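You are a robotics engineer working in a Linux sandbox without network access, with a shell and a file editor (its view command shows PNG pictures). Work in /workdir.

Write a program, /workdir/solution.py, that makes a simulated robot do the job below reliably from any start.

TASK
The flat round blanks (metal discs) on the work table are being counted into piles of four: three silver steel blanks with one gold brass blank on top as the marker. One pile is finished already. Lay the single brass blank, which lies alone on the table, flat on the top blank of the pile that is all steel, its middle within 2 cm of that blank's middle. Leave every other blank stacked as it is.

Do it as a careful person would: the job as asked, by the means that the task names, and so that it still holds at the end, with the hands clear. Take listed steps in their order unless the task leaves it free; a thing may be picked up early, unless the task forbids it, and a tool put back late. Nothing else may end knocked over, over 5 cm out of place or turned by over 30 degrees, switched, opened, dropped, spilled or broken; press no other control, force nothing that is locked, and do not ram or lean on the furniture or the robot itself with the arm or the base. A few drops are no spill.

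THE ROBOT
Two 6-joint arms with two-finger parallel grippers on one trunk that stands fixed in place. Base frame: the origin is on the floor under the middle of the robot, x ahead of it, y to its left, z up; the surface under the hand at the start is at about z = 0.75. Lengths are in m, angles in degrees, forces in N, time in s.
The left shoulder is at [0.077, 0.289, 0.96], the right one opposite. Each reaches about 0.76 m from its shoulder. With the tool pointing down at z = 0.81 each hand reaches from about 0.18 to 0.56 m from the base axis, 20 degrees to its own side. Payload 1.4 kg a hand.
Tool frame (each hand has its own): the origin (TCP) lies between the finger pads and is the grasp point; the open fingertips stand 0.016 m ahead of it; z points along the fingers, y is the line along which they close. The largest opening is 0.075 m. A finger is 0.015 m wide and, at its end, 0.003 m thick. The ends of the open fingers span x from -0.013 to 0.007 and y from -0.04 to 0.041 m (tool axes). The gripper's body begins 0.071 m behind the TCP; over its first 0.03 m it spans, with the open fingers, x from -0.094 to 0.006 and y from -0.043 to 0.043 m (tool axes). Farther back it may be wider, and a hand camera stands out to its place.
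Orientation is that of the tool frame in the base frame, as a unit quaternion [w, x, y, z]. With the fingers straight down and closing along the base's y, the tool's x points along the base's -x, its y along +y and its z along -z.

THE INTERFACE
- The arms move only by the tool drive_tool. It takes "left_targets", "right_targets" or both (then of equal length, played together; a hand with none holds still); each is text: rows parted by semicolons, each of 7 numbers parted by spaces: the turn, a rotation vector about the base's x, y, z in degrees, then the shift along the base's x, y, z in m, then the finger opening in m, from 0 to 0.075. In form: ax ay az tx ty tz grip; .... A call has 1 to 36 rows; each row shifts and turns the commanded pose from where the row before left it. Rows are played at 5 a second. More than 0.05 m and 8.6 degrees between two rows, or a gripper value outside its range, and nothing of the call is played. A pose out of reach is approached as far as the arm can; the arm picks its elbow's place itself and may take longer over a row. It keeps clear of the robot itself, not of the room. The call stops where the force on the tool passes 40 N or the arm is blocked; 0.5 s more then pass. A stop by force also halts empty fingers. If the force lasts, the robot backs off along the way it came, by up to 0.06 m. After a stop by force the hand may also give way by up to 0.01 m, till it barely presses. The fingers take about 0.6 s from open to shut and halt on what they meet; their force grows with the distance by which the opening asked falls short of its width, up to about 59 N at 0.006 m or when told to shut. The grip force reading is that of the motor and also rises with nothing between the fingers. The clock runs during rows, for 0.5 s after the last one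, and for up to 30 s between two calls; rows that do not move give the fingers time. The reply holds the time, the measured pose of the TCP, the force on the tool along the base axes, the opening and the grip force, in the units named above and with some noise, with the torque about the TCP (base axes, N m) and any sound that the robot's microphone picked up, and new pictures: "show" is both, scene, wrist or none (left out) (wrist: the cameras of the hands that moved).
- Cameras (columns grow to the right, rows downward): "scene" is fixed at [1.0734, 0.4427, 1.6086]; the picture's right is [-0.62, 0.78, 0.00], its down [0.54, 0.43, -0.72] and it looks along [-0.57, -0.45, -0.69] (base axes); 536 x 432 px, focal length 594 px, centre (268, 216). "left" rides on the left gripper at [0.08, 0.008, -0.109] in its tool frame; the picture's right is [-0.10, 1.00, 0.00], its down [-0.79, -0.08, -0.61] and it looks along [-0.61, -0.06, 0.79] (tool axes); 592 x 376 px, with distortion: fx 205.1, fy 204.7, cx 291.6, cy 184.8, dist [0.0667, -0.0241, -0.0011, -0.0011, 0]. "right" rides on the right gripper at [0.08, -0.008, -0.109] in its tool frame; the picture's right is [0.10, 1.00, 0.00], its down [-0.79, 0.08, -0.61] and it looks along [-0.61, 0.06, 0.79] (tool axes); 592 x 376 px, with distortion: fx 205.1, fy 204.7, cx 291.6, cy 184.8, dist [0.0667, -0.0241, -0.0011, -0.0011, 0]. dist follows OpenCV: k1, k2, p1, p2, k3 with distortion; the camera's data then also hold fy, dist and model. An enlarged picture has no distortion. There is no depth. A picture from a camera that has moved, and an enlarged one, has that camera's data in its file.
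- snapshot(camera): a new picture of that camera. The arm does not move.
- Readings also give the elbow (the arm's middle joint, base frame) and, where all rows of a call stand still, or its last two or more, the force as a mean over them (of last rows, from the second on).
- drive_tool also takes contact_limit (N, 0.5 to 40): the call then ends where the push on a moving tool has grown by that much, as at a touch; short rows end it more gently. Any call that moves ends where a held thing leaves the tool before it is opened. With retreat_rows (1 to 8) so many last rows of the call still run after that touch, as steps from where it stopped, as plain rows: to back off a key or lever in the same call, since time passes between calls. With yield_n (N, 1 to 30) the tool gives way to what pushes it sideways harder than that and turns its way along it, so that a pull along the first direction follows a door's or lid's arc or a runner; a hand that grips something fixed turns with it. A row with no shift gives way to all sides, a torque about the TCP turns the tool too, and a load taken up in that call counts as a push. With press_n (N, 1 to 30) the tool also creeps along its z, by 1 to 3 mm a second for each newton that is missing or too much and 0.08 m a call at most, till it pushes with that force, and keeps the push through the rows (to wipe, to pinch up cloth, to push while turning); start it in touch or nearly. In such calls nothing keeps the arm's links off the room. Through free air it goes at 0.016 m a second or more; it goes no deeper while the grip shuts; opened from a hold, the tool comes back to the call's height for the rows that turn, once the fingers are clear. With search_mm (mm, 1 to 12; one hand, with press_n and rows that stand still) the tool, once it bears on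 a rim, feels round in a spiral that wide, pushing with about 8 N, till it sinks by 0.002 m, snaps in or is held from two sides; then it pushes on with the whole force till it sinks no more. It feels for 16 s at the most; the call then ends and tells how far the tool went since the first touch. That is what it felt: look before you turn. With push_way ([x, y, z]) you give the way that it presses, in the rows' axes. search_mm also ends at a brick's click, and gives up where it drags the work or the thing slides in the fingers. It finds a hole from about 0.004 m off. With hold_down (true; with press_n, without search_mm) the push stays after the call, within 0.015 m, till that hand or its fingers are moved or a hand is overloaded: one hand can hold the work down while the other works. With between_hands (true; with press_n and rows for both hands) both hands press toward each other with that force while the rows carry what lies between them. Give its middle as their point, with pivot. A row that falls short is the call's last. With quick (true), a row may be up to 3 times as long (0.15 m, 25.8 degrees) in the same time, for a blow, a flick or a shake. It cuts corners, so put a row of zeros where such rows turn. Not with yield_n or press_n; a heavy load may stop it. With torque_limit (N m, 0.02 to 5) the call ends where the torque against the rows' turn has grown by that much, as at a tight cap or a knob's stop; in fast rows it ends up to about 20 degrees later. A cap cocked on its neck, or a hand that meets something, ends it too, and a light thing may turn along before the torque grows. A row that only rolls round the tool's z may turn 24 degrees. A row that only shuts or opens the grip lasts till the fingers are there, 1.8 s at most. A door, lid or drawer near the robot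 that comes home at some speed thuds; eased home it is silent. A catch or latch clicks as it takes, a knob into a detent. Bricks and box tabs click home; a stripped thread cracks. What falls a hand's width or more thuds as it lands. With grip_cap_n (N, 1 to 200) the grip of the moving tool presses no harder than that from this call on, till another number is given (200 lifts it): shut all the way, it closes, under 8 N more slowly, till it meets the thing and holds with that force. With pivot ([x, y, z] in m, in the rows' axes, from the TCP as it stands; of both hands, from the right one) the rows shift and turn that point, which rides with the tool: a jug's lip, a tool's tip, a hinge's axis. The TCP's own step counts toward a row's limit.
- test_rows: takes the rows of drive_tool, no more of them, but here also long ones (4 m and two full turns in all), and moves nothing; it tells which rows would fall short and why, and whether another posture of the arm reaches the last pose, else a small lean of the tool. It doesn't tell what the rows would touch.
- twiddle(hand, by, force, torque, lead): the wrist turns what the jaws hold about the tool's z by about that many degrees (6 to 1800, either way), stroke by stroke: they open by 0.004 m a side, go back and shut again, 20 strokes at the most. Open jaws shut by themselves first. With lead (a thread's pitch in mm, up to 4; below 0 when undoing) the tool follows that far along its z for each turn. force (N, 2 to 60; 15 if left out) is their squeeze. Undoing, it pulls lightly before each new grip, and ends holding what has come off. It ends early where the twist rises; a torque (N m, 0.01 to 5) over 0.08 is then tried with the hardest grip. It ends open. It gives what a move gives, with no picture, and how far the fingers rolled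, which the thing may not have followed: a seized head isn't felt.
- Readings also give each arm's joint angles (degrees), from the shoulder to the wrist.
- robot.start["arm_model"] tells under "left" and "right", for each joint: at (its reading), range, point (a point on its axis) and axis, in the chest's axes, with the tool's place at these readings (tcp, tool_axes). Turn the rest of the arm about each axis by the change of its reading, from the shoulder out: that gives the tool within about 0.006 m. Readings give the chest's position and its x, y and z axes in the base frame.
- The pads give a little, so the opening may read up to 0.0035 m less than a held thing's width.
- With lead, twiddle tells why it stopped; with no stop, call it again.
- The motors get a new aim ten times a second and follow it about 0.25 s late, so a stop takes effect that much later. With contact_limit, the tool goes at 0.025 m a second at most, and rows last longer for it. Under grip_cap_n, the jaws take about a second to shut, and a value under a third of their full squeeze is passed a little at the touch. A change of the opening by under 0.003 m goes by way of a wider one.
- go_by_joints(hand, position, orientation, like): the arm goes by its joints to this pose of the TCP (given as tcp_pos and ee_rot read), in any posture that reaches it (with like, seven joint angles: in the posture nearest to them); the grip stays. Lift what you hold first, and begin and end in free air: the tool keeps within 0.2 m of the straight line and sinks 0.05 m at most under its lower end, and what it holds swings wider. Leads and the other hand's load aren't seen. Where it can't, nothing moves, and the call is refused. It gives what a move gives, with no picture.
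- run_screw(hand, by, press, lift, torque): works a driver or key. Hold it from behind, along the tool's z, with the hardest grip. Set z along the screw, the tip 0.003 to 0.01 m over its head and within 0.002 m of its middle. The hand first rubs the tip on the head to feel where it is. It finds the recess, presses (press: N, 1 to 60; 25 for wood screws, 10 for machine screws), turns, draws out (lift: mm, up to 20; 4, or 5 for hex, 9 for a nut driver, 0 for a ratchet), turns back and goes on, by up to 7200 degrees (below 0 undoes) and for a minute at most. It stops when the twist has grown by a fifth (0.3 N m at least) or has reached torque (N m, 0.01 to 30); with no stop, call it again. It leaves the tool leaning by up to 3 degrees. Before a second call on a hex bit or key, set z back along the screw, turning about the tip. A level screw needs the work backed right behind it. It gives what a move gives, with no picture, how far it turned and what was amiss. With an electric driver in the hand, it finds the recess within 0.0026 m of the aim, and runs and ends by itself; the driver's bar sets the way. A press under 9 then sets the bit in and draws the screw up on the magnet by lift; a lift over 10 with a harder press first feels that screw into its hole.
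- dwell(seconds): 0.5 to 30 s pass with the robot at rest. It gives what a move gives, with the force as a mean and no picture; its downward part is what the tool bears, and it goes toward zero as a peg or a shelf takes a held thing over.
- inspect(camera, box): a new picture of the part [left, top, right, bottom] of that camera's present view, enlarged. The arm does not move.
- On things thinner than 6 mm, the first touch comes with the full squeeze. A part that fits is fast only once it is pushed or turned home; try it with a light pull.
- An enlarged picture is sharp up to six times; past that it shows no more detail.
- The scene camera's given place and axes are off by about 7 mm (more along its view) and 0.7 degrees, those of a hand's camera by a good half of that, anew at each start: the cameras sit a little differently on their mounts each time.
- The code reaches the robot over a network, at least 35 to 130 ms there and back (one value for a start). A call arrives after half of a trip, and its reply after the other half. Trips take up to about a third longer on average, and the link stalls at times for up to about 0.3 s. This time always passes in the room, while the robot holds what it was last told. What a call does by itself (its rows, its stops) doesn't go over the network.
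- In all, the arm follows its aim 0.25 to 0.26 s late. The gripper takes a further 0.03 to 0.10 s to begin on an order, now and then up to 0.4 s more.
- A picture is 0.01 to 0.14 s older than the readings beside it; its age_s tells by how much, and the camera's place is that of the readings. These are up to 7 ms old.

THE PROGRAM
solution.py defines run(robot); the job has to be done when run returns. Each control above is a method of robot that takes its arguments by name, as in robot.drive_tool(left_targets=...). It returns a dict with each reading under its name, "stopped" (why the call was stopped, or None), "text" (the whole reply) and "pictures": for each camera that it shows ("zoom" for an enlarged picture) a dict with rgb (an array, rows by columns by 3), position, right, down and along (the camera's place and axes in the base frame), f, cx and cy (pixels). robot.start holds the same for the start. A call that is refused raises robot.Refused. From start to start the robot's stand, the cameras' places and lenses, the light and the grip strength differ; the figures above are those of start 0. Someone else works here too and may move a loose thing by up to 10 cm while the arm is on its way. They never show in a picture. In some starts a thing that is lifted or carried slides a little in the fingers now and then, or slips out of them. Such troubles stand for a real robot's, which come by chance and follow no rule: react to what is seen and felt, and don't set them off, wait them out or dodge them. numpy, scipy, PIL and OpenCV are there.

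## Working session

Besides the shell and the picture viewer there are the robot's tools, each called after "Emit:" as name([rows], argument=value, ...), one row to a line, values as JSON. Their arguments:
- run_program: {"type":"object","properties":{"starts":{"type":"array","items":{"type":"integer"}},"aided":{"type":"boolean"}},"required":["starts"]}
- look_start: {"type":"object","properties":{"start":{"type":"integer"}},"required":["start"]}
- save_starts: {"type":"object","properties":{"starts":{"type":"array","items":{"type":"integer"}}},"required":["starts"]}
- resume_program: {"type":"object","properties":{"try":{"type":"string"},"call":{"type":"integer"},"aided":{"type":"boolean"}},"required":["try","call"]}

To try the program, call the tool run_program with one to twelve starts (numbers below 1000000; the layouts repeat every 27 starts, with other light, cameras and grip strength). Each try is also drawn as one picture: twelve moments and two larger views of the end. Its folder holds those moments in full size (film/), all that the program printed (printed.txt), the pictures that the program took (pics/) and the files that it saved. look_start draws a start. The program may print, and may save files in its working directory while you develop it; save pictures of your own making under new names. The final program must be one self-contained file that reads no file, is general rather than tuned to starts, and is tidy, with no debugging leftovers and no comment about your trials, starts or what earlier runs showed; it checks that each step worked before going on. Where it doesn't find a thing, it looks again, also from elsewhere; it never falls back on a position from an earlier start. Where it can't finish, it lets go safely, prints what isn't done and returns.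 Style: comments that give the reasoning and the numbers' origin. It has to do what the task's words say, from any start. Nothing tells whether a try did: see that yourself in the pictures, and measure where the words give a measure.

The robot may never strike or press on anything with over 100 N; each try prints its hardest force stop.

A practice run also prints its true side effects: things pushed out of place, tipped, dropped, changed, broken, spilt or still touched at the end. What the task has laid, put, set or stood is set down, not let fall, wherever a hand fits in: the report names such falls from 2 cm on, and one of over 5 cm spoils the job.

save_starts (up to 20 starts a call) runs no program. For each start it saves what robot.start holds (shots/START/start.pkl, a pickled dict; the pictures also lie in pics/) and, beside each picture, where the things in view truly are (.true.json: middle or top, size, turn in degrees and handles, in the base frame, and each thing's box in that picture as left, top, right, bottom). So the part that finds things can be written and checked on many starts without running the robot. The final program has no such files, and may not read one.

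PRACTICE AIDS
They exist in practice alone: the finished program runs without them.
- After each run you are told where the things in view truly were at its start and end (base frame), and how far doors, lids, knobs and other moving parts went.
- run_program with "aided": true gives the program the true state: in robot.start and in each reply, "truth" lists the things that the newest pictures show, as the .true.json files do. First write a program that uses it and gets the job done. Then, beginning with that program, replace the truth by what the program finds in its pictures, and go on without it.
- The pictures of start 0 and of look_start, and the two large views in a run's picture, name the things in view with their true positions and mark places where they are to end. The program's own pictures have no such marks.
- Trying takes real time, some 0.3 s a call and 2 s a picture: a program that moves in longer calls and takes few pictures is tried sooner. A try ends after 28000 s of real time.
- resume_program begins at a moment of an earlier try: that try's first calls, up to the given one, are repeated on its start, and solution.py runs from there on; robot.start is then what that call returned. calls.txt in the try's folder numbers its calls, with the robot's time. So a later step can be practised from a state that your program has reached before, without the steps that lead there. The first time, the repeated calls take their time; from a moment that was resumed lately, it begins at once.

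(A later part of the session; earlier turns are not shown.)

View /workdir/runs/021_start3227/film.png

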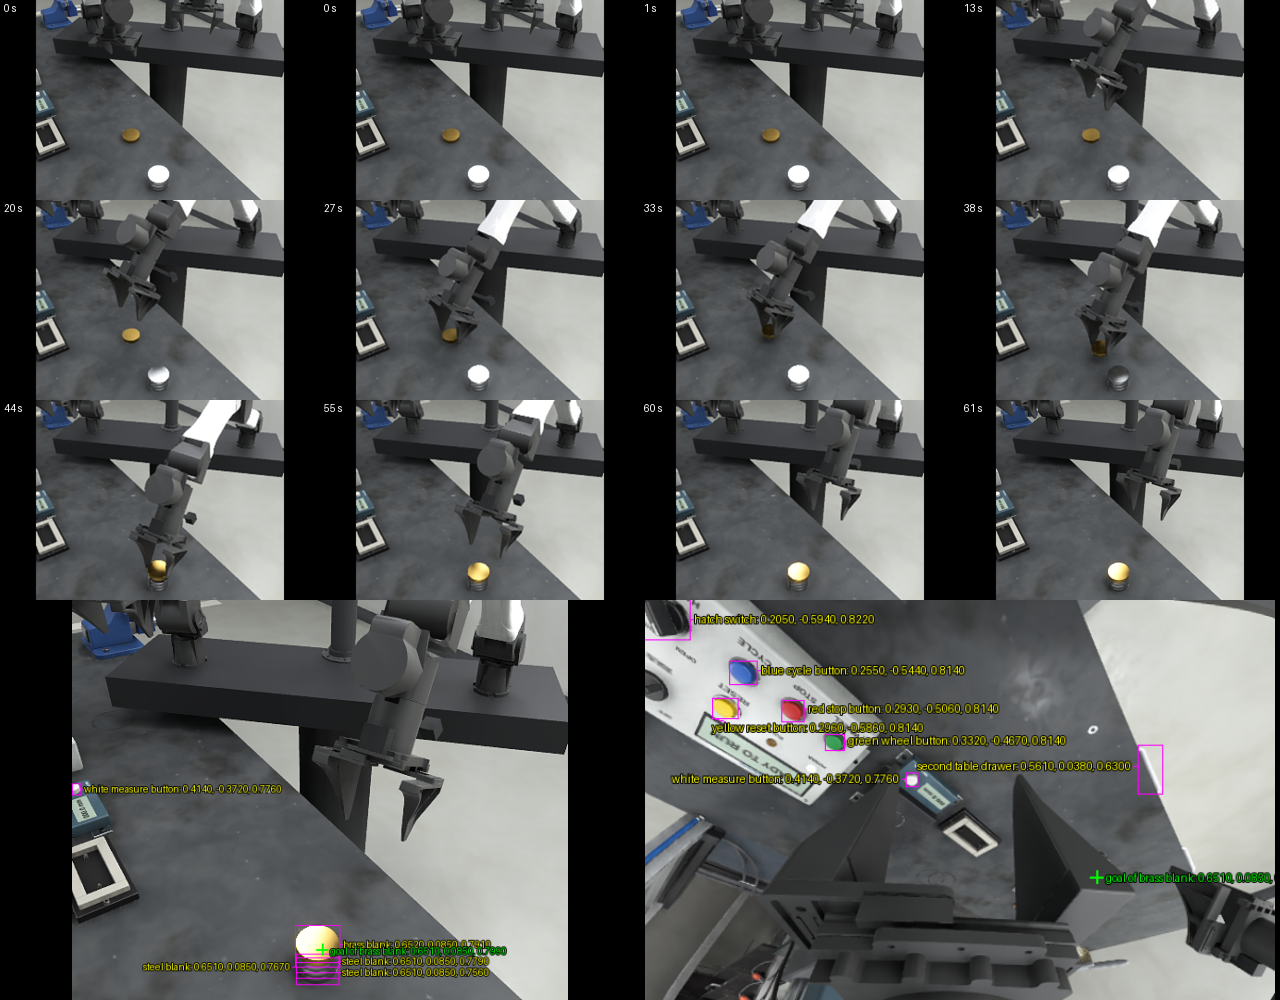

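Emit:
run_program(starts=[700,701,702,703,704,705,706,707,708,709,710,711], aided=false)

```text
start 700: the program ran to its end; ended at 77 s after 46 calls; force stops 0; side effects: none; picture: runs/022_start700/film.png
truly, at the start (base frame, m): brass blank middle [0.481, -0.056, 0.756], turned -135.0 degrees; steel blank middle [0.615, 0.05, 0.779], turned -135.0 degrees; green wheel button middle [0.297, -0.502, 0.814], slid to -0.0 (shut 0.0, open 0.004); red stop button middle [0.258, -0.541, 0.814], slid to -0.0 (shut 0.0, open 0.004); gauge probe middle [0.47, -0.449, 0.975], slid to 0.0 (shut 0.0, open 0.11); blue cycle button middle [0.219, -0.58, 0.814], slid to -0.0 (shut 0.0, open 0.004); yellow reset button middle [0.261, -0.621, 0.814], slid to -0.0 (shut 0.0, open 0.004); white measure button middle [0.379, -0.407, 0.776], slid to -0.0 (shut 0.0, open 0.004); hatch switch middle [0.17, -0.629, 0.822], turned to 0.0 degrees (shut 0.0, open 90.0); main switch middle [0.238, -0.698, 0.821], turned to 90.0 degrees (shut 0.0, open 90.0); emergency stop button middle [0.182, -0.754, 0.834], slid to 0.0 (shut 0.0, open 0.008); third table drawer middle [0.175, -0.349, 0.63], slid to 0.0 (shut 0.0, open 0.34); steel blank middle [0.615, 0.05, 0.767], turned -135.0 degrees; steel blank middle [0.615, 0.05, 0.756], turned -135.0 degrees; second table drawer middle [0.526, 0.002, 0.63], slid to 0.0 (shut 0.0, open 0.34)
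truly, at the end (base frame, m): brass blank middle [0.615, 0.051, 0.791], turned -110.0 degrees; steel blank middle [0.616, 0.05, 0.779], turned -135.0 degrees; steel blank middle [0.615, 0.05, 0.767], turned -135.0 degrees; steel blank middle [0.615, 0.05, 0.756], turned -135.0 degrees; gauge probe middle [0.47, -0.449, 0.975], slid to 0.0 (shut 0.0, open 0.11); second table drawer middle [0.526, 0.002, 0.63], slid to 0.0 (shut 0.0, open 0.34); white measure button middle [0.379, -0.407, 0.776], slid to -0.0 (shut 0.0, open 0.004); green wheel button middle [0.297, -0.502, 0.814], slid to -0.0 (shut 0.0, open 0.004); red stop button middle [0.258, -0.541, 0.814], slid to -0.0 (shut 0.0, open 0.004); brass blank middle [0.827, 0.092, 0.791], turned -135.0 degrees; steel blank middle [0.827, 0.092, 0.779], turned -135.0 degrees; blue cycle button middle [0.219, -0.58, 0.814], slid to -0.0 (shut 0.0, open 0.004); steel blank middle [0.827, 0.092, 0.767], turned -135.0 degrees; steel blank middle [0.827, 0.092, 0.756], turned -135.0 degrees; aluminium bearing housing middle [0.771, -0.092, 0.775], turned -117.0 degrees; yellow reset button middle [0.261, -0.621, 0.814], slid to -0.0 (shut 0.0, open 0.004)
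truly, parts that move: green wheel button slides from 0 (shut) to 4 (open) mm: -0 at the start, -0 to -0 on the way, -0 at the end; red stop button slides from 0 (shut) to 4 (open) mm: -0 at the start, -0 to -0 on the way, -0 at the end; gauge probe slides from 0 (shut) to 110 (open) mm: 0 at the start, 0 to 0 on the way, 0 at the end; blue cycle button slides from 0 (shut) to 4 (open) mm: -0 at the start, -0 to -0 on the way, -0 at the end; yellow reset button slides from 0 (shut) to 4 (open) mm: -0 at the start, -0 to -0 on the way, -0 at the end; white measure button slides from 0 (shut) to 4 (open) mm: -0 at the start, -0 to -0 on the way, -0 at the end; hatch switch turns from 0 (shut) to 90 (open) degrees: 0 at the start, 0 to 0 on the way, 0 at the end; main switch turns from 0 (shut) to 90 (open) degrees: 90 at the start, 90 to 90 on the way, 90 at the end
The brass blank lies on the steel pile.

start 701: the program ran to its end; ended at 97 s after 49 calls; force stops 0; side effects: none; picture: runs/022_start701/film.png
truly, at the start (base frame, m): brass blank middle [0.481, -0.057, 0.756], turned -135.0 degrees; steel blank middle [0.615, 0.049, 0.779], turned -135.0 degrees; gauge probe middle [0.47, -0.449, 0.975], slid to 0.0 (shut 0.0, open 0.11); white measure button middle [0.379, -0.407, 0.776], slid to -0.0 (shut 0.0, open 0.004); green wheel button middle [0.297, -0.502, 0.814], slid to -0.0 (shut 0.0, open 0.004); steel blank middle [0.615, 0.049, 0.767], turned -135.0 degrees; steel blank middle [0.615, 0.049, 0.756], turned -135.0 degrees; third table drawer middle [0.174, -0.349, 0.63], slid to 0.0 (shut 0.0, open 0.34); second table drawer middle [0.526, 0.002, 0.63], slid to 0.0 (shut 0.0, open 0.34)
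truly, at the end (base frame, m): brass blank middle [0.614, 0.05, 0.791], turned -115.0 degrees; steel blank middle [0.615, 0.049, 0.779], turned -135.0 degrees; steel blank middle [0.615, 0.049, 0.767], turned -135.0 degrees; steel blank middle [0.615, 0.049, 0.756], turned -135.0 degrees; gauge probe middle [0.47, -0.449, 0.975], slid to 0.0 (shut 0.0, open 0.11); white measure button middle [0.379, -0.407, 0.776], slid to -0.0 (shut 0.0, open 0.004); second table drawer middle [0.526, 0.002, 0.63], slid to 0.0 (shut 0.0, open 0.34); green wheel button middle [0.297, -0.502, 0.814], slid to -0.0 (shut 0.0, open 0.004); red stop button middle [0.258, -0.541, 0.814], slid to -0.0 (shut 0.0, open 0.004); blue cycle button middle [0.219, -0.58, 0.814], slid to -0.0 (shut 0.0, open 0.004); brass blank middle [0.827, 0.092, 0.791], turned -135.0 degrees; steel blank middle [0.827, 0.092, 0.779], turned -135.0 degrees; steel blank middle [0.827, 0.092, 0.767], turned -135.0 degrees; steel blank middle [0.827, 0.092, 0.756], turned -135.0 degrees; aluminium bearing housing middle [0.771, -0.092, 0.775], turned -117.0 degrees; yellow reset button middle [0.261, -0.622, 0.814], slid to -0.0 (shut 0.0, open 0.004)
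truly, parts that move: gauge probe slides from 0 (shut) to 110 (open) mm: 0 at the start, 0 to 0 on the way, 0 at the end; white measure button slides from 0 (shut) to 4 (open) mm: -0 at the start, -0 to -0 on the way, -0 at the end; green wheel button slides from 0 (shut) to 4 (open) mm: -0 at the start, -0 to -0 on the way, -0 at the end; third table drawer slides from 0 (shut) to 340 (open) mm: 0 at the start, 0 to 0 on the way, 0 at the end; second table drawer slides from 0 (shut) to 340 (open) mm: 0 at the start, 0 to 0 on the way, 0 at the end; red stop button slides from 0 (shut) to 4 (open) mm: -0 at the start, -0 to -0 on the way, -0 at the end; blue cycle button slides from 0 (shut) to 4 (open) mm: -0 at the start, -0 to -0 on the way, -0 at the end; yellow reset button slides from 0 (shut) to 4 (open) mm: -0 at the start, -0 to -0 on the way, -0 at the end
Trouble: the brass blank is no longer where it was
The brass blank lies on the steel pile.

start 702: the program ran to its end; ended at 77 s after 47 calls; force stops 0; side effects: none; picture: runs/022_start702/film.png
truly, at the start (base frame, m): brass blank middle [0.516, -0.092, 0.756], turned -135.0 degrees; steel blank middle [0.651, 0.014, 0.779], turned -135.0 degrees; steel blank middle [0.651, 0.014, 0.767], turned -135.0 degrees; steel blank middle [0.651, 0.014, 0.756], turned -135.0 degrees; white measure button middle [0.414, -0.443, 0.776], slid to -0.0 (shut 0.0, open 0.004); gauge probe middle [0.506, -0.484, 0.975], slid to 0.0 (shut 0.0, open 0.11); second table drawer middle [0.561, -0.033, 0.63], slid to 0.0 (shut 0.0, open 0.34); green wheel button middle [0.332, -0.537, 0.814], slid to -0.0 (shut 0.0, open 0.004); third table drawer middle [0.21, -0.385, 0.63], slid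 to 0.0 (shut 0.0, open 0.34)
truly, at the end (base frame, m): brass blank middle [0.65, 0.015, 0.791], turned -118.0 degrees; steel blank middle [0.651, 0.014, 0.779], turned -135.0 degrees; steel blank middle [0.651, 0.014, 0.767], turned -135.0 degrees; steel blank middle [0.651, 0.014, 0.756], turned -135.0 degrees; second table drawer middle [0.561, -0.033, 0.63], slid to 0.0 (shut 0.0, open 0.34); aluminium bearing housing middle [0.806, -0.127, 0.775], turned -117.0 degrees; brass blank middle [0.863, 0.057, 0.791], turned -135.0 degrees; steel blank middle [0.863, 0.057, 0.779], turned -135.0 degrees; steel blank middle [0.863, 0.057, 0.767], turned -135.0 degrees; steel blank middle [0.863, 0.057, 0.756], turned -135.0 degrees; rusty spigot middle [0.905, -0.127, 0.765], turned -135.0 degrees; white measure button middle [0.414, -0.443, 0.776], slid to -0.0 (shut 0.0, open 0.004)
truly, parts that move: white measure button slides from 0 (shut) to 4 (open) mm: -0 at the start, -0 to -0 on the way, -0 at the end; gauge probe slides from 0 (shut) to 110 (open) mm: 0 at the start, 0 to 0 on the way, 0 at the end; second table drawer slides from 0 (shut) to 340 (open) mm: 0 at the start, 0 to 0 on the way, 0 at the end; green wheel button slides from 0 (shut) to 4 (open) mm: -0 at the start, -0 to -0 on the way, -0 at the end; third table drawer slides from 0 (shut) to 340 (open) mm: 0 at the start, 0 to 0 on the way, 0 at the end; red stop button slides from 0 (shut) to 4 (open) mm: -0 at the start, -0 to -0 on the way, -0 at the end; blue cycle button slides from 0 (shut) to 4 (open) mm: -0 at the start, -0 to -0 on the way, -0 at the end; yellow reset button slides from 0 (shut) to 4 (open) mm: -0 at the start, -0 to -0 on the way, -0 at the end
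The brass blank lies on the steel pile.

start 703: the program ran to its end; ended at 69 s after 46 calls; force stops 0; side effects: none; picture: runs/022_start703/film.png
truly, at the start (base frame, m): brass blank middle [0.516, -0.021, 0.756], turned -135.0 degrees; steel blank middle [0.651, 0.085, 0.779], turned -135.0 degrees; white measure button middle [0.414, -0.372, 0.776], slid to -0.0 (shut 0.0, open 0.004); gauge probe middle [0.506, -0.414, 0.975], slid to 0.0 (shut 0.0, open 0.11); steel blank middle [0.651, 0.085, 0.767], turned -135.0 degrees; steel blank middle [0.651, 0.085, 0.756], turned -135.0 degrees; green wheel button middle [0.332, -0.467, 0.814], slid to -0.0 (shut 0.0, open 0.004); second table drawer middle [0.561, 0.038, 0.63], slid to 0.0 (shut 0.0, open 0.34); third table drawer middle [0.21, -0.314, 0.63], slid to 0.0 (shut 0.0, open 0.34); red stop button middle [0.294, -0.506, 0.814], slid to -0.0 (shut 0.0, open 0.004); blue cycle button middle [0.255, -0.544, 0.814], slid to -0.0 (shut 0.0, open 0.004)
truly, at the end (base frame, m): brass blank middle [0.651, 0.086, 0.791], turned -123.0 degrees; steel blank middle [0.651, 0.085, 0.779], turned -135.0 degrees; steel blank middle [0.651, 0.085, 0.767], turned -135.0 degrees; steel blank middle [0.651, 0.085, 0.756], turned -135.0 degrees; green wheel button middle [0.332, -0.467, 0.814], slid to -0.0 (shut 0.0, open 0.004); white measure button middle [0.414, -0.372, 0.776], slid to -0.0 (shut 0.0, open 0.004); second table drawer middle [0.561, 0.038, 0.63], slid to 0.0 (shut 0.0, open 0.34); red stop button middle [0.294, -0.506, 0.814], slid to -0.0 (shut 0.0, open 0.004); blue cycle button middle [0.255, -0.544, 0.814], slid to -0.0 (shut 0.0, open 0.004); yellow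 reset button middle [0.296, -0.586, 0.814], slid to -0.0 (shut 0.0, open 0.004); hatch switch middle [0.205, -0.594, 0.822], turned to 0.0 degrees (shut 0.0, open 90.0); brass blank middle [0.863, 0.127, 0.791], turned -135.0 degrees; steel blank middle [0.863, 0.127, 0.779], turned -135.0 degrees; aluminium bearing housing middle [0.806, -0.056, 0.775], turned -117.0 degrees; steel blank middle [0.863, 0.127, 0.767], turned -135.0 degrees; steel blank middle [0.863, 0.127, 0.756], turned -135.0 degrees
truly, parts that move: white measure button slides from 0 (shut) to 4 (open) mm: -0 at the start, -0 to -0 on the way, -0 at the end; gauge probe slides from 0 (shut) to 110 (open) mm: 0 at the start, 0 to 0 on the way, 0 at the end; green wheel button slides from 0 (shut) to 4 (open) mm: -0 at the start, -0 to -0 on the way, -0 at the end; second table drawer slides from 0 (shut) to 340 (open) mm: 0 at the start, 0 to 0 on the way, 0 at the end; third table drawer slides from 0 (shut) to 340 (open) mm: 0 at the start, 0 to 0 on the way, 0 at the end; red stop button slides from 0 (shut) to 4 (open) mm: -0 at the start, -0 to -0 on the way, -0 at the end; blue cycle button slides from 0 (shut) to 4 (open) mm: -0 at the start, -0 to -0 on the way, -0 at the end; yellow reset button slides from 0 (shut) to 4 (open) mm: -0 at the start, -0 to -0 on the way, -0 at the end
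The brass blank lies on the steel pile.

start 704: the program ran to its end; ended at 54 s after 39 calls; force stops 0; side effects: none; picture: runs/022_start704/film.png
truly, at the start (base frame, m): brass blank middle [0.481, -0.056, 0.756], turned -135.0 degrees; steel blank middle [0.615, 0.05, 0.779], turned -135.0 degrees; gauge probe middle [0.47, -0.449, 0.975], slid to 0.0 (shut 0.0, open 0.11); white measure button middle [0.379, -0.407, 0.776], slid to -0.0 (shut 0.0, open 0.004); green wheel button middle [0.297, -0.502, 0.814], slid to -0.0 (shut 0.0, open 0.004); steel blank middle [0.615, 0.05, 0.767], turned -135.0 degrees; red stop button middle [0.258, -0.541, 0.814], slid to -0.0 (shut 0.0, open 0.004); steel blank middle [0.615, 0.05, 0.756], turned -135.0 degrees; third table drawer middle [0.175, -0.349, 0.63], slid to 0.0 (shut 0.0, open 0.34)
truly, at the end (base frame, m): brass blank middle [0.615, 0.051, 0.791], turned -120.0 degrees; steel blank middle [0.615, 0.05, 0.779], turned -135.0 degrees; steel blank middle [0.615, 0.05, 0.767], turned -135.0 degrees; steel blank middle [0.615, 0.05, 0.756], turned -135.0 degrees; white measure button middle [0.379, -0.407, 0.776], slid to -0.0 (shut 0.0, open 0.004); second table drawer middle [0.526, 0.002, 0.63], slid to 0.0 (shut 0.0, open 0.34); green wheel button middle [0.297, -0.502, 0.814], slid to -0.0 (shut 0.0, open 0.004); red stop button middle [0.258, -0.541, 0.814], slid to -0.0 (shut 0.0, open 0.004); blue cycle button middle [0.219, -0.58, 0.814], slid to -0.0 (shut 0.0, open 0.004); brass blank middle [0.827, 0.092, 0.791], turned -135.0 degrees; steel blank middle [0.827, 0.092, 0.779], turned -135.0 degrees; steel blank middle [0.827, 0.092, 0.767], turned -135.0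 degrees; steel blank middle [0.827, 0.092, 0.756], turned -135.0 degrees; aluminium bearing housing middle [0.771, -0.092, 0.775], turned -117.0 degrees; yellow reset button middle [0.261, -0.621, 0.814], slid to -0.0 (shut 0.0, open 0.004); third table drawer middle [0.175, -0.349, 0.63], slid to 0.0 (shut 0.0, open 0.34)
truly, parts that move: gauge probe slides from 0 (shut) to 110 (open) mm: 0 at the start, 0 to 0 on the way, 0 at the end; white measure button slides from 0 (shut) to 4 (open) mm: -0 at the start, -0 to -0 on the way, -0 at the end; green wheel button slides from 0 (shut) to 4 (open) mm: -0 at the start, -0 to -0 on the way, -0 at the end; red stop button slides from 0 (shut) to 4 (open) mm: -0 at the start, -0 to -0 on the way, -0 at the end; third table drawer slides from 0 (shut) to 340 (open) mm: 0 at the start, 0 to 0 on the way, 0 at the end; blue cycle button slides from 0 (shut) to 4 (open) mm: -0 at the start, -0 to -0 on the way, -0 at the end; yellow reset button slides from 0 (shut) to 4 (open) mm: -0 at the start, -0 to -0 on the way, -0 at the end; second table drawer slides from 0 (shut) to 340 (open) mm: 0 at the start, 0 to 0 on the way, 0 at the end
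The brass blank lies on the steel pile.

start 705: the program ran to its end; ended at 59 s after 43 calls; force stops 0; side effects: none; picture: runs/022_start705/film.png
truly, at the start (base frame, m): brass blank middle [0.516, -0.092, 0.756], turned -135.0 degrees; steel blank middle [0.651, 0.014, 0.779], turned -135.0 degrees; white measure button middle [0.414, -0.443, 0.776], slid to -0.0 (shut 0.0, open 0.004); gauge probe middle [0.506, -0.484, 0.975], slid to 0.0 (shut 0.0, open 0.11); green wheel button middle [0.332, -0.537, 0.814], slid to -0.0 (shut 0.0, open 0.004); steel blank middle [0.651, 0.014, 0.767], turned -135.0 degrees; steel blank middle [0.651, 0.014, 0.756], turned -135.0 degrees; third table drawer middle [0.21, -0.385, 0.63], slid to 0.0 (shut 0.0, open 0.34); second table drawer middle [0.561, -0.033, 0.63], slid to 0.0 (shut 0.0, open 0.34)
truly, at the end (base frame, m): brass blank middle [0.652, 0.014, 0.791], turned -120.0 degrees; steel blank middle [0.651, 0.014, 0.779], turned -135.0 degrees; steel blank middle [0.651, 0.014, 0.767], turned -135.0 degrees; steel blank middle [0.651, 0.014, 0.756], turned -135.0 degrees; second table drawer middle [0.561, -0.033, 0.63], slid to 0.0 (shut 0.0, open 0.34); gauge probe middle [0.506, -0.484, 0.975], slid to 0.0 (shut 0.0, open 0.11); white measure button middle [0.414, -0.443, 0.776], slid to -0.0 (shut 0.0, open 0.004); green wheel button middle [0.332, -0.537, 0.814], slid to -0.0 (shut 0.0, open 0.004); red stop button middle [0.293, -0.576, 0.814], slid to -0.0 (shut 0.0, open 0.004); brass blank middle [0.863, 0.057, 0.791], turned -135.0 degrees; steel blank middle [0.863, 0.057, 0.779], turned -135.0 degrees; steel blank middle [0.863, 0.057, 0.767], turned -135.0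 degrees; steel blank middle [0.863, 0.057, 0.756], turned -135.0 degrees; blue cycle button middle [0.255, -0.615, 0.814], slid to -0.0 (shut 0.0, open 0.004); aluminium bearing housing middle [0.806, -0.127, 0.775], turned -117.0 degrees; third table drawer middle [0.21, -0.385, 0.63], slid to 0.0 (shut 0.0, open 0.34)
truly, parts that move: white measure button slides from 0 (shut) to 4 (open) mm: -0 at the start, -0 to -0 on the way, -0 at the end; gauge probe slides from 0 (shut) to 110 (open) mm: 0 at the start, 0 to 0 on the way, 0 at the end; green wheel button slides from 0 (shut) to 4 (open) mm: -0 at the start, -0 to -0 on the way, -0 at the end; third table drawer slides from 0 (shut) to 340 (open) mm: 0 at the start, 0 to 0 on the way, 0 at the end; second table drawer slides from 0 (shut) to 340 (open) mm: 0 at the start, 0 to 0 on the way, 0 at the end; first table drawer slides from 0 (shut) to 340 (open) mm: 0 at the start, 0 to 0 on the way, 0 at the end; red stop button slides from 0 (shut) to 4 (open) mm: -0 at the start, -0 to -0 on the way, -0 at the end; blue cycle button slides from 0 (shut) to 4 (open) mm: -0 at the start, -0 to -0 on the way, -0 at the end
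The brass blank lies on the steel pile.

start 706: the program ran to its end; ended at 137 s after 79 calls; force stops 0; side effects: none; picture: runs/022_start706/film.png
truly, at the start (base frame, m): brass blank middle [0.516, -0.021, 0.756], turned -135.0 degrees; steel blank middle [0.651, 0.085, 0.779], turned -135.0 degrees; steel blank middle [0.651, 0.085, 0.767], turned -135.0 degrees; white measure button middle [0.414, -0.372, 0.776], slid to -0.0 (shut 0.0, open 0.004); steel blank middle [0.651, 0.085, 0.756], turned -135.0 degrees; gauge probe middle [0.506, -0.414, 0.975], slid to 0.0 (shut 0.0, open 0.11); green wheel button middle [0.332, -0.467, 0.814], slid to -0.0 (shut 0.0, open 0.004); third table drawer middle [0.21, -0.314, 0.63], slid to 0.0 (shut 0.0, open 0.34); second table drawer middle [0.561, 0.038, 0.63], slid to 0.0 (shut 0.0, open 0.34)
truly, at the end (base frame, m): brass blank middle [0.653, 0.086, 0.791], turned -118.0 degrees; steel blank middle [0.651, 0.085, 0.779], turned -135.0 degrees; steel blank middle [0.651, 0.085, 0.767], turned -135.0 degrees; steel blank middle [0.651, 0.085, 0.756], turned -135.0 degrees; green wheel button middle [0.332, -0.467, 0.814], slid to -0.0 (shut 0.0, open 0.004); gauge probe middle [0.506, -0.414, 0.975], slid to 0.0 (shut 0.0, open 0.11); second table drawer middle [0.561, 0.038, 0.63], slid to 0.0 (shut 0.0, open 0.34); red stop button middle [0.293, -0.506, 0.814], slid to -0.0 (shut 0.0, open 0.004); white measure button middle [0.414, -0.372, 0.776], slid to -0.0 (shut 0.0, open 0.004); blue cycle button middle [0.255, -0.544, 0.814], slid to -0.0 (shut 0.0, open 0.004); yellow reset button middle [0.296, -0.586, 0.814], slid to -0.0 (shut 0.0, open 0.004); hatch switch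 middle [0.205, -0.594, 0.822], turned to 0.0 degrees (shut 0.0, open 90.0); brass blank middle [0.863, 0.127, 0.791], turned -135.0 degrees; steel blank middle [0.863, 0.127, 0.779], turned -135.0 degrees; aluminium bearing housing middle [0.806, -0.057, 0.775], turned -117.0 degrees; steel blank middle [0.863, 0.127, 0.767], turned -135.0 degrees
truly, parts that move: white measure button slides from 0 (shut) to 4 (open) mm: -0 at the start, -0 to -0 on the way, -0 at the end; gauge probe slides from 0 (shut) to 110 (open) mm: 0 at the start, 0 to 0 on the way, 0 at the end; green wheel button slides from 0 (shut) to 4 (open) mm: -0 at the start, -0 to -0 on the way, -0 at the end; third table drawer slides from 0 (shut) to 340 (open) mm: 0 at the start, 0 to 0 on the way, 0 at the end; second table drawer slides from 0 (shut) to 340 (open) mm: 0 at the start, 0 to 0 on the way, 0 at the end; red stop button slides from 0 (shut) to 4 (open) mm: -0 at the start, -0 to -0 on the way, -0 at the end; blue cycle button slides from 0 (shut) to 4 (open) mm: -0 at the start, -0 to -0 on the way, -0 at the end; yellow reset button slides from 0 (shut) to 4 (open) mm: -0 at the start, -0 to -0 on the way, -0 at the end
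Trouble: the left arm was stopped: stopped in row 10 (left hand): the held thing left the tool; the commanded pose is now the measured one
Trouble: the left arm was stopped: stopped in row 9 (left hand): the held thing left the tool; the commanded pose is now the measured one
The brass blank lies on the steel pile.

start 707: the program ran to its end; ended at 56 s after 40 calls; force stops 0; side effects: none; picture: runs/022_start707/film.png
truly, at the start (base frame, m): brass blank middle [0.481, -0.057, 0.756], turned -135.0 degrees; steel blank middle [0.615, 0.049, 0.779], turned -135.0 degrees; white measure button middle [0.379, -0.407, 0.776], slid to -0.0 (shut 0.0, open 0.004); gauge probe middle [0.47, -0.449, 0.975], slid to 0.0 (shut 0.0, open 0.11); steel blank middle [0.615, 0.049, 0.767], turned -135.0 degrees; steel blank middle [0.615, 0.049, 0.756], turned -135.0 degrees; third table drawer middle [0.174, -0.349, 0.63], slid to 0.0 (shut 0.0, open 0.34); second table drawer middle [0.526, 0.002, 0.63], slid to 0.0 (shut 0.0, open 0.34)
truly, at the end (base frame, m): brass blank middle [0.621, 0.047, 0.791], turned -123.0 degrees; steel blank middle [0.616, 0.049, 0.779], turned -135.0 degrees; steel blank middle [0.615, 0.049, 0.767], turned -135.0 degrees; steel blank middle [0.615, 0.049, 0.756], turned -135.0 degrees; white measure button middle [0.379, -0.407, 0.776], slid to -0.0 (shut 0.0, open 0.004); second table drawer middle [0.526, 0.002, 0.63], slid to 0.0 (shut 0.0, open 0.34); green wheel button middle [0.297, -0.502, 0.814], slid to -0.0 (shut 0.0, open 0.004); red stop button middle [0.258, -0.541, 0.814], slid to -0.0 (shut 0.0, open 0.004); blue cycle button middle [0.219, -0.58, 0.814], slid to -0.0 (shut 0.0, open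 0.004); brass blank middle [0.827, 0.092, 0.791], turned -135.0 degrees; steel blank middle [0.827, 0.092, 0.779], turned -135.0 degrees; steel blank middle [0.827, 0.092, 0.767], turned -135.0 degrees; aluminium bearing housing middle [0.771, -0.092, 0.775], turned -117.0 degrees; steel blank middle [0.827, 0.092, 0.756], turned -135.0 degrees; yellow reset button middle [0.261, -0.622, 0.814], slid to -0.0 (shut 0.0, open 0.004); third table drawer middle [0.174, -0.349, 0.63], slid to 0.0 (shut 0.0, open 0.34)
truly, parts that move: white measure button slides from 0 (shut) to 4 (open) mm: -0 at the start, -0 to -0 on the way, -0 at the end; gauge probe slides from 0 (shut) to 110 (open) mm: 0 at the start, 0 to 0 on the way, 0 at the end; third table drawer slides from 0 (shut) to 340 (open) mm: 0 at the start, 0 to 0 on the way, 0 at the end; second table drawer slides from 0 (shut) to 340 (open) mm: 0 at the start, 0 to 0 on the way, 0 at the end; first table drawer slides from 0 (shut) to 340 (open) mm: 0 at the start, 0 to 0 on the way, 0 at the end; green wheel button slides from 0 (shut) to 4 (open) mm: -0 at the start, -0 to -0 on the way, -0 at the end; red stop button slides from 0 (shut) to 4 (open) mm: -0 at the start, -0 to -0 on the way, -0 at the end; blue cycle button slides from 0 (shut) to 4 (open) mm: -0 at the start, -0 to -0 on the way, -0 at the end
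The brass blank lies on the steel pile.

start 708: the program ran to its end; ended at 78 s after 47 calls; force stops 0; side effects: none; picture: runs/022_start708/film.png
truly, at the start (base frame, m): brass blank middle [0.516, -0.092, 0.756], turned -135.0 degrees; steel blank middle [0.651, 0.014, 0.779], turned -135.0 degrees; white measure button middle [0.414, -0.443, 0.776], slid to -0.0 (shut 0.0, open 0.004); gauge probe middle [0.506, -0.484, 0.975], slid to 0.0 (shut 0.0, open 0.11); green wheel button middle [0.332, -0.537, 0.814], slid to -0.0 (shut 0.0, open 0.004); third table drawer middle [0.21, -0.385, 0.63], slid to 0.0 (shut 0.0, open 0.34); steel blank middle [0.651, 0.014, 0.767], turned -135.0 degrees; second table drawer middle [0.561, -0.033, 0.63], slid to 0.0 (shut 0.0, open 0.34); steel blank middle [0.651, 0.014, 0.756], turned -135.0 degrees
truly, at the end (base frame, m): brass blank middle [0.652, 0.013, 0.791], turned -126.0 degrees; steel blank middle [0.651, 0.014, 0.779], turned -135.0 degrees; steel blank middle [0.651, 0.014, 0.767], turned -135.0 degrees; steel blank middle [0.651, 0.014, 0.756], turned -135.0 degrees; second table drawer middle [0.561, -0.033, 0.63], slid to 0.0 (shut 0.0, open 0.34); white measure button middle [0.414, -0.443, 0.776], slid to -0.0 (shut 0.0, open 0.004); green wheel button middle [0.332, -0.537, 0.814], slid to -0.0 (shut 0.0, open 0.004); red stop button middle [0.293, -0.576, 0.814], slid to -0.0 (shut 0.0, open 0.004); brass blank middle [0.863, 0.057, 0.791], turned -135.0 degrees; steel blank middle [0.863, 0.057, 0.779], turned -135.0 degrees; steel blank middle [0.863, 0.057, 0.767], turned -135.0 degrees; steel blank middle [0.863, 0.057, 0.756], turned -135.0 degrees; blue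 cycle button middle [0.255, -0.615, 0.814], slid to -0.0 (shut 0.0, open 0.004); aluminium bearing housing middle [0.806, -0.127, 0.775], turned -117.0 degrees; third table drawer middle [0.21, -0.385, 0.63], slid to 0.0 (shut 0.0, open 0.34); yellow reset button middle [0.296, -0.657, 0.814], slid to -0.0 (shut 0.0, open 0.004)
truly, parts that move: white measure button slides from 0 (shut) to 4 (open) mm: -0 at the start, -0 to -0 on the way, -0 at the end; gauge probe slides from 0 (shut) to 110 (open) mm: 0 at the start, 0 to 0 on the way, 0 at the end; green wheel button slides from 0 (shut) to 4 (open) mm: -0 at the start, -0 to -0 on the way, -0 at the end; third table drawer slides from 0 (shut) to 340 (open) mm: 0 at the start, 0 to 0 on the way, 0 at the end; second table drawer slides from 0 (shut) to 340 (open) mm: 0 at the start, 0 to 0 on the way, 0 at the end; second table door turns from 0 (shut) to 100 (open) degrees: 0 at the start, 0 to 0 on the way, 0 at the end; first table drawer slides from 0 (shut) to 340 (open) mm: 0 at the start, 0 to 0 on the way, 0 at the end; red stop button slides from 0 (shut) to 4 (open) mm: -0 at the start, -0 to -0 on the way, -0 at the end
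The brass blank lies on the steel pile.

start 709: the program ran to its end; ended at 65 s after 47 calls; force stops 0; side effects: none; picture: runs/022_start709/film.png
truly, at the start (base frame, m): brass blank middle [0.516, -0.021, 0.756], turned -135.0 degrees; steel blank middle [0.651, 0.085, 0.779], turned -135.0 degrees; white measure button middle [0.414, -0.372, 0.776], slid to -0.0 (shut 0.0, open 0.004); steel blank middle [0.651, 0.085, 0.767], turned -135.0 degrees; gauge probe middle [0.506, -0.414, 0.975], slid to 0.0 (shut 0.0, open 0.11); steel blank middle [0.651, 0.085, 0.756], turned -135.0 degrees; green wheel button middle [0.332, -0.467, 0.814], slid to -0.0 (shut 0.0, open 0.004); second table drawer middle [0.561, 0.038, 0.63], slid to 0.0 (shut 0.0, open 0.34); red stop button middle [0.294, -0.506, 0.814], slid to -0.0 (shut 0.0, open 0.004); third table drawer middle [0.21, -0.314, 0.63], slid to 0.0 (shut 0.0, open 0.34); blue cycle button middle [0.255, -0.544, 0.814], slid to -0.0 (shut 0.0, open 0.004)
truly, at the end (base frame, m): brass blank middle [0.648, 0.086, 0.791], turned -120.0 degrees; steel blank middle [0.651, 0.085, 0.779], turned -135.0 degrees; steel blank middle [0.651, 0.085, 0.767], turned -135.0 degrees; steel blank middle [0.651, 0.085, 0.756], turned -135.0 degrees; green wheel button middle [0.332, -0.467, 0.814], slid to -0.0 (shut 0.0, open 0.004); second table drawer middle [0.561, 0.038, 0.63], slid to 0.0 (shut 0.0, open 0.34); white measure button middle [0.414, -0.372, 0.776], slid to -0.0 (shut 0.0, open 0.004); red stop button middle [0.294, -0.506, 0.814], slid to -0.0 (shut 0.0, open 0.004); blue cycle button middle [0.255, -0.544, 0.814], slid to -0.0 (shut 0.0, open 0.004); yellow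 reset button middle [0.296, -0.586, 0.814], slid to -0.0 (shut 0.0, open 0.004); hatch switch middle [0.205, -0.594, 0.822], turned to 0.0 degrees (shut 0.0, open 90.0); brass blank middle [0.863, 0.127, 0.791], turned -135.0 degrees; steel blank middle [0.863, 0.127, 0.779], turned -135.0 degrees; aluminium bearing housing middle [0.806, -0.056, 0.775], turned -117.0 degrees; steel blank middle [0.863, 0.127, 0.767], turned -135.0 degrees; steel blank middle [0.863, 0.127, 0.756], turned -135.0 degrees
truly, parts that move: white measure button slides from 0 (shut) to 4 (open) mm: -0 at the start, -0 to -0 on the way, -0 at the end; gauge probe slides from 0 (shut) to 110 (open) mm: 0 at the start, 0 to 0 on the way, 0 at the end; green wheel button slides from 0 (shut) to 4 (open) mm: -0 at the start, -0 to -0 on the way, -0 at the end; second table drawer slides from 0 (shut) to 340 (open) mm: 0 at the start, 0 to 0 on the way, 0 at the end; red stop button slides from 0 (shut) to 4 (open) mm: -0 at the start, -0 to -0 on the way, -0 at the end; third table drawer slides from 0 (shut) to 340 (open) mm: 0 at the start, 0 to 0 on the way, 0 at the end; blue cycle button slides from 0 (shut) to 4 (open) mm: -0 at the start, -0 to -0 on the way, -0 at the end; yellow reset button slides from 0 (shut) to 4 (open) mm: -0 at the start, -0 to -0 on the way, -0 at the end
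The brass blank lies on the steel pile.

start 710: the program ran to its end; ended at 53 s after 39 calls; force stops 0; side effects: none; picture: runs/022_start710/film.png
truly, at the start (base frame, m): brass blank middle [0.481, -0.057, 0.756], turned -135.0 degrees; steel blank middle [0.615, 0.049, 0.779], turned -135.0 degrees; white measure button middle [0.379, -0.407, 0.776], slid to -0.0 (shut 0.0, open 0.004); gauge probe middle [0.47, -0.449, 0.975], slid to 0.0 (shut 0.0, open 0.11); steel blank middle [0.615, 0.049, 0.767], turned -135.0 degrees; steel blank middle [0.615, 0.049, 0.756], turned -135.0 degrees; second table drawer middle [0.526, 0.002, 0.63], slid to 0.0 (shut 0.0, open 0.34); third table drawer middle [0.174, -0.349, 0.63], slid to 0.0 (shut 0.0, open 0.34); aluminium bearing housing middle [0.771, -0.092, 0.775], turned -117.0 degrees
truly, at the end (base frame, m): brass blank middle [0.616, 0.05, 0.791], turned -118.0 degrees; steel blank middle [0.615, 0.049, 0.779], turned -135.0 degrees; steel blank middle [0.615, 0.049, 0.767], turned -135.0 degrees; steel blank middle [0.615, 0.049, 0.756], turned -135.0 degrees; second table drawer middle [0.526, 0.002, 0.63], slid to 0.0 (shut 0.0, open 0.34); white measure button middle [0.379, -0.407, 0.776], slid to -0.0 (shut 0.0, open 0.004); green wheel button middle [0.297, -0.502, 0.814], slid to -0.0 (shut 0.0, open 0.004); red stop button middle [0.258, -0.541, 0.814], slid to -0.0 (shut 0.0, open 0.004); blue cycle button middle [0.219, -0.58, 0.814], slid to -0.0 (shut 0.0, open 0.004); brass blank middle [0.827, 0.092, 0.791], turned -135.0 degrees; steel blank middle [0.827, 0.092, 0.779], turned -135.0 degrees; steel blank middle [0.827, 0.092, 0.767], turned -135.0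 degrees; steel blank middle [0.827, 0.092, 0.756], turned -135.0 degrees; aluminium bearing housing middle [0.771, -0.092, 0.775], turned -117.0 degrees; yellow reset button middle [0.261, -0.622, 0.814], slid to -0.0 (shut 0.0, open 0.004); third table drawer middle [0.174, -0.349, 0.63], slid to 0.0 (shut 0.0, open 0.34)
truly, parts that move: white measure button slides from 0 (shut) to 4 (open) mm: -0 at the start, -0 to -0 on the way, -0 at the end; gauge probe slides from 0 (shut) to 110 (open) mm: 0 at the start, 0 to 0 on the way, 0 at the end; second table drawer slides from 0 (shut) to 340 (open) mm: 0 at the start, 0 to 0 on the way, 0 at the end; third table drawer slides from 0 (shut) to 340 (open) mm: 0 at the start, 0 to 0 on the way, 0 at the end; first table drawer slides from 0 (shut) to 340 (open) mm: 0 at the start, 0 to 0 on the way, 0 at the end; green wheel button slides from 0 (shut) to 4 (open) mm: -0 at the start, -0 to -0 on the way, -0 at the end; red stop button slides from 0 (shut) to 4 (open) mm: -0 at the start, -0 to -0 on the way, -0 at the end; blue cycle button slides from 0 (shut) to 4 (open) mm: -0 at the start, -0 to -0 on the way, -0 at the end
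The brass blank lies on the steel pile.

start 711: the program ran to its end; ended at 54 s after 40 calls; force stops 0; side effects: none; picture: runs/022_start711/film.png
truly, at the start (base frame, m): brass blank middle [0.516, -0.092, 0.756], turned -135.0 degrees; steel blank middle [0.651, 0.014, 0.779], turned -135.0 degrees; steel blank middle [0.651, 0.014, 0.767], turned -135.0 degrees; gauge probe middle [0.506, -0.484, 0.975], slid to 0.0 (shut 0.0, open 0.11); white measure button middle [0.414, -0.443, 0.776], slid to -0.0 (shut 0.0, open 0.004); steel blank middle [0.651, 0.014, 0.756], turned -135.0 degrees; second table drawer middle [0.561, -0.033, 0.63], slid to 0.0 (shut 0.0, open 0.34); green wheel button middle [0.332, -0.537, 0.814], slid to -0.0 (shut 0.0, open 0.004)
truly, at the end (base frame, m): brass blank middle [0.654, 0.013, 0.791], turned -121.0 degrees; steel blank middle [0.651, 0.014, 0.779], turned -135.0 degrees; steel blank middle [0.651, 0.014, 0.767], turned -135.0 degrees; steel blank middle [0.651, 0.014, 0.756], turned -135.0 degrees; second table drawer middle [0.561, -0.033, 0.63], slid to 0.0 (shut 0.0, open 0.34); gauge probe middle [0.506, -0.484, 0.975], slid to 0.0 (shut 0.0, open 0.11); white measure button middle [0.414, -0.443, 0.776], slid to -0.0 (shut 0.0, open 0.004); green wheel button middle [0.332, -0.537, 0.814], slid to -0.0 (shut 0.0, open 0.004); red stop button middle [0.294, -0.576, 0.814], slid to -0.0 (shut 0.0, open 0.004); brass blank middle [0.863, 0.057, 0.791], turned -135.0 degrees; steel blank middle [0.863, 0.057, 0.779], turned -135.0 degrees; steel blank middle [0.863, 0.057, 0.767], turned -135.0 degrees; steel blank middle [0.863, 0.057, 0.756], turned -135.0 degrees; blue cycle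 button middle [0.255, -0.615, 0.814], slid to -0.0 (shut 0.0, open 0.004); aluminium bearing housing middle [0.806, -0.127, 0.775], turned -117.0 degrees; third table drawer middle [0.21, -0.384, 0.63], slid to 0.0 (shut 0.0, open 0.34)
truly, parts that move: gauge probe slides from 0 (shut) to 110 (open) mm: 0 at the start, 0 to 0 on the way, 0 at the end; white measure button slides from 0 (shut) to 4 (open) mm: -0 at the start, -0 to -0 on the way, -0 at the end; second table drawer slides from 0 (shut) to 340 (open) mm: 0 at the start, 0 to 0 on the way, 0 at the end; green wheel button slides from 0 (shut) to 4 (open) mm: -0 at the start, -0 to -0 on the way, -0 at the end; red stop button slides from 0 (shut) to 4 (open) mm: -0 at the start, -0 to -0 on the way, -0 at the end; blue cycle button slides from 0 (shut) to 4 (open) mm: -0 at the start, -0 to -0 on the way, -0 at the end; third table drawer slides from 0 (shut) to 340 (open) mm: 0 at the start, 0 to 0 on the way, 0 at the end; yellow reset button slides from 0 (shut) to 4 (open) mm: -0 at the start, -0 to -0 on the way, -0 at the end
The brass blank lies on the steel pile.
```

View /workdir/runs/022_start706/film.png

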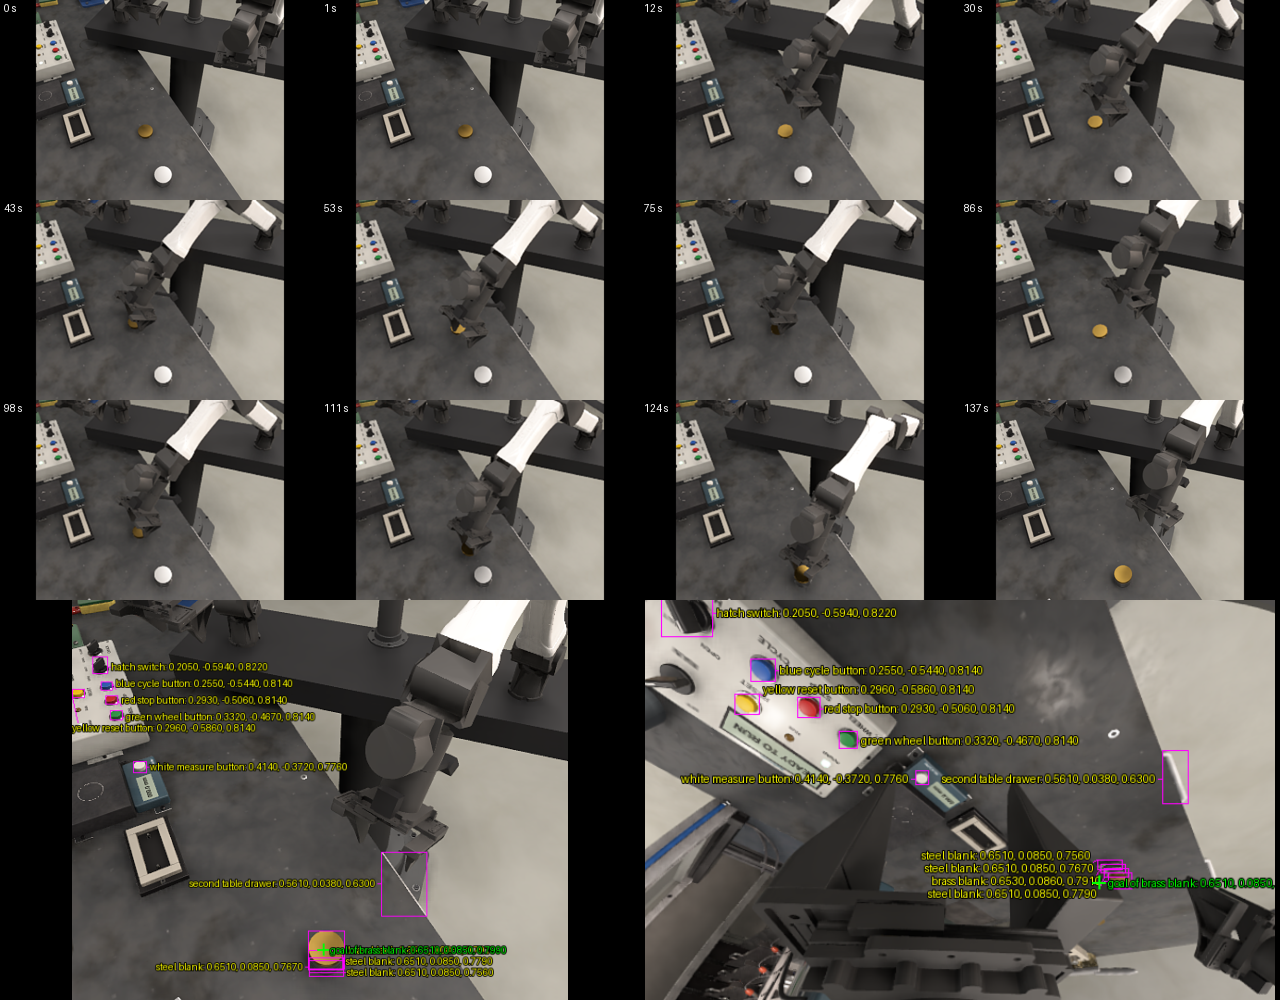

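View /workdir/runs/022_start701/film.png

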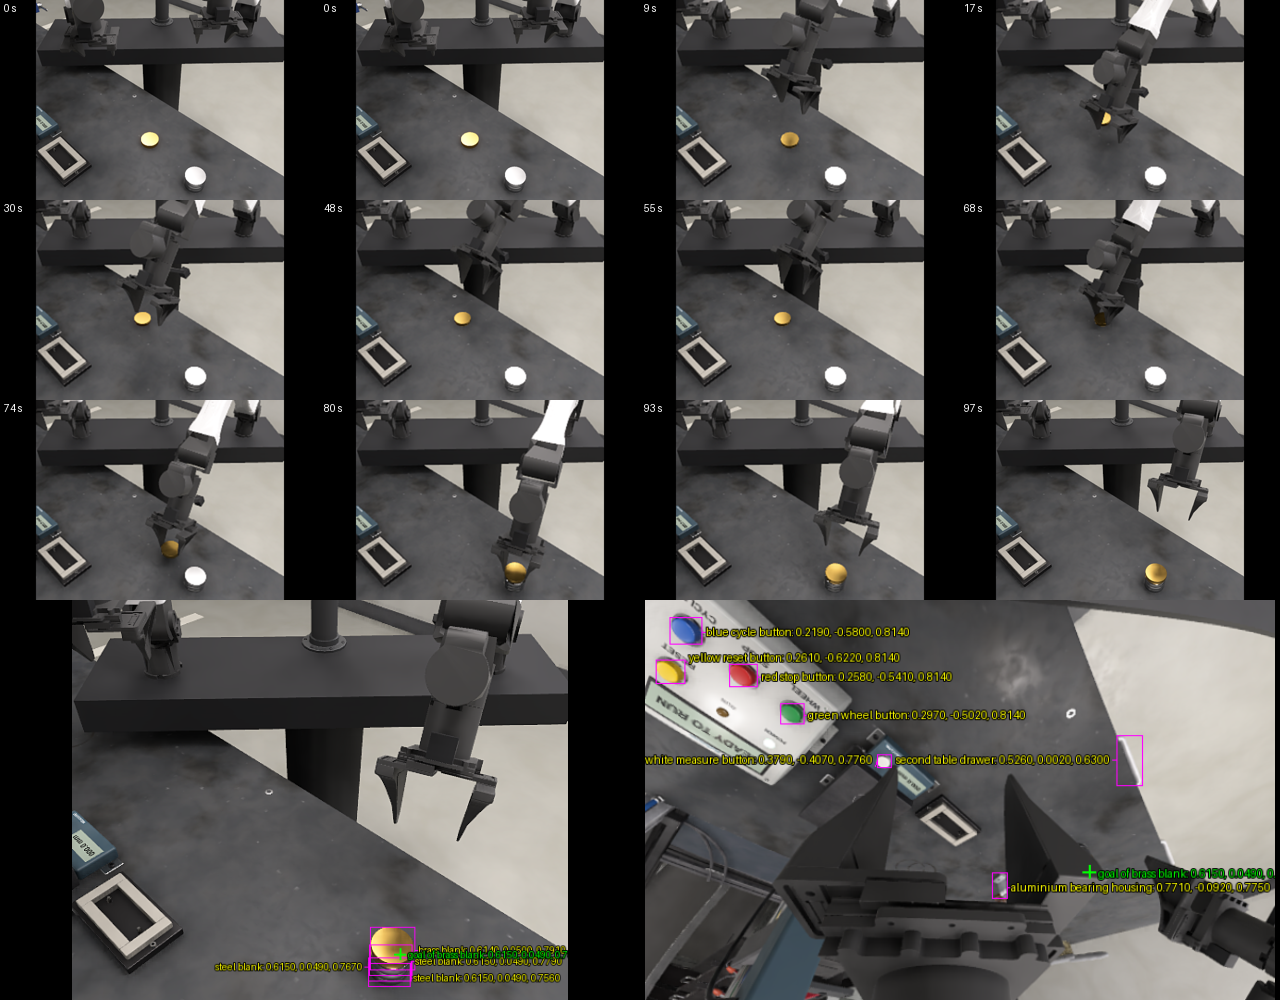

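```bash
cd /workdir && md5sum solution.py && cmp solution.py runs/022_start711/solution.py && echo same && grep -c "open(\|pickle\|truth" solution.py; tail -18 solution.py
```

```text
658273968b464acee611b4f57cada7d1  solution.py
same
0
        self.lay_on_pile()
        self.check_pile()


def run(robot):
    job = Job(robot)
    for _ in range(ATTEMPTS):
        try:
            job.attempt()
            trouble = None
        except (Trouble, robot.Refused) as error:
            trouble = str(error)
            print("Trouble:", trouble)
        job.clear_hand()
        if trouble is None:
            print("The brass blank lies on the steel pile.")
            return
    print("Not done: the brass blank is not known to lie on the steel pile;", trouble)
```

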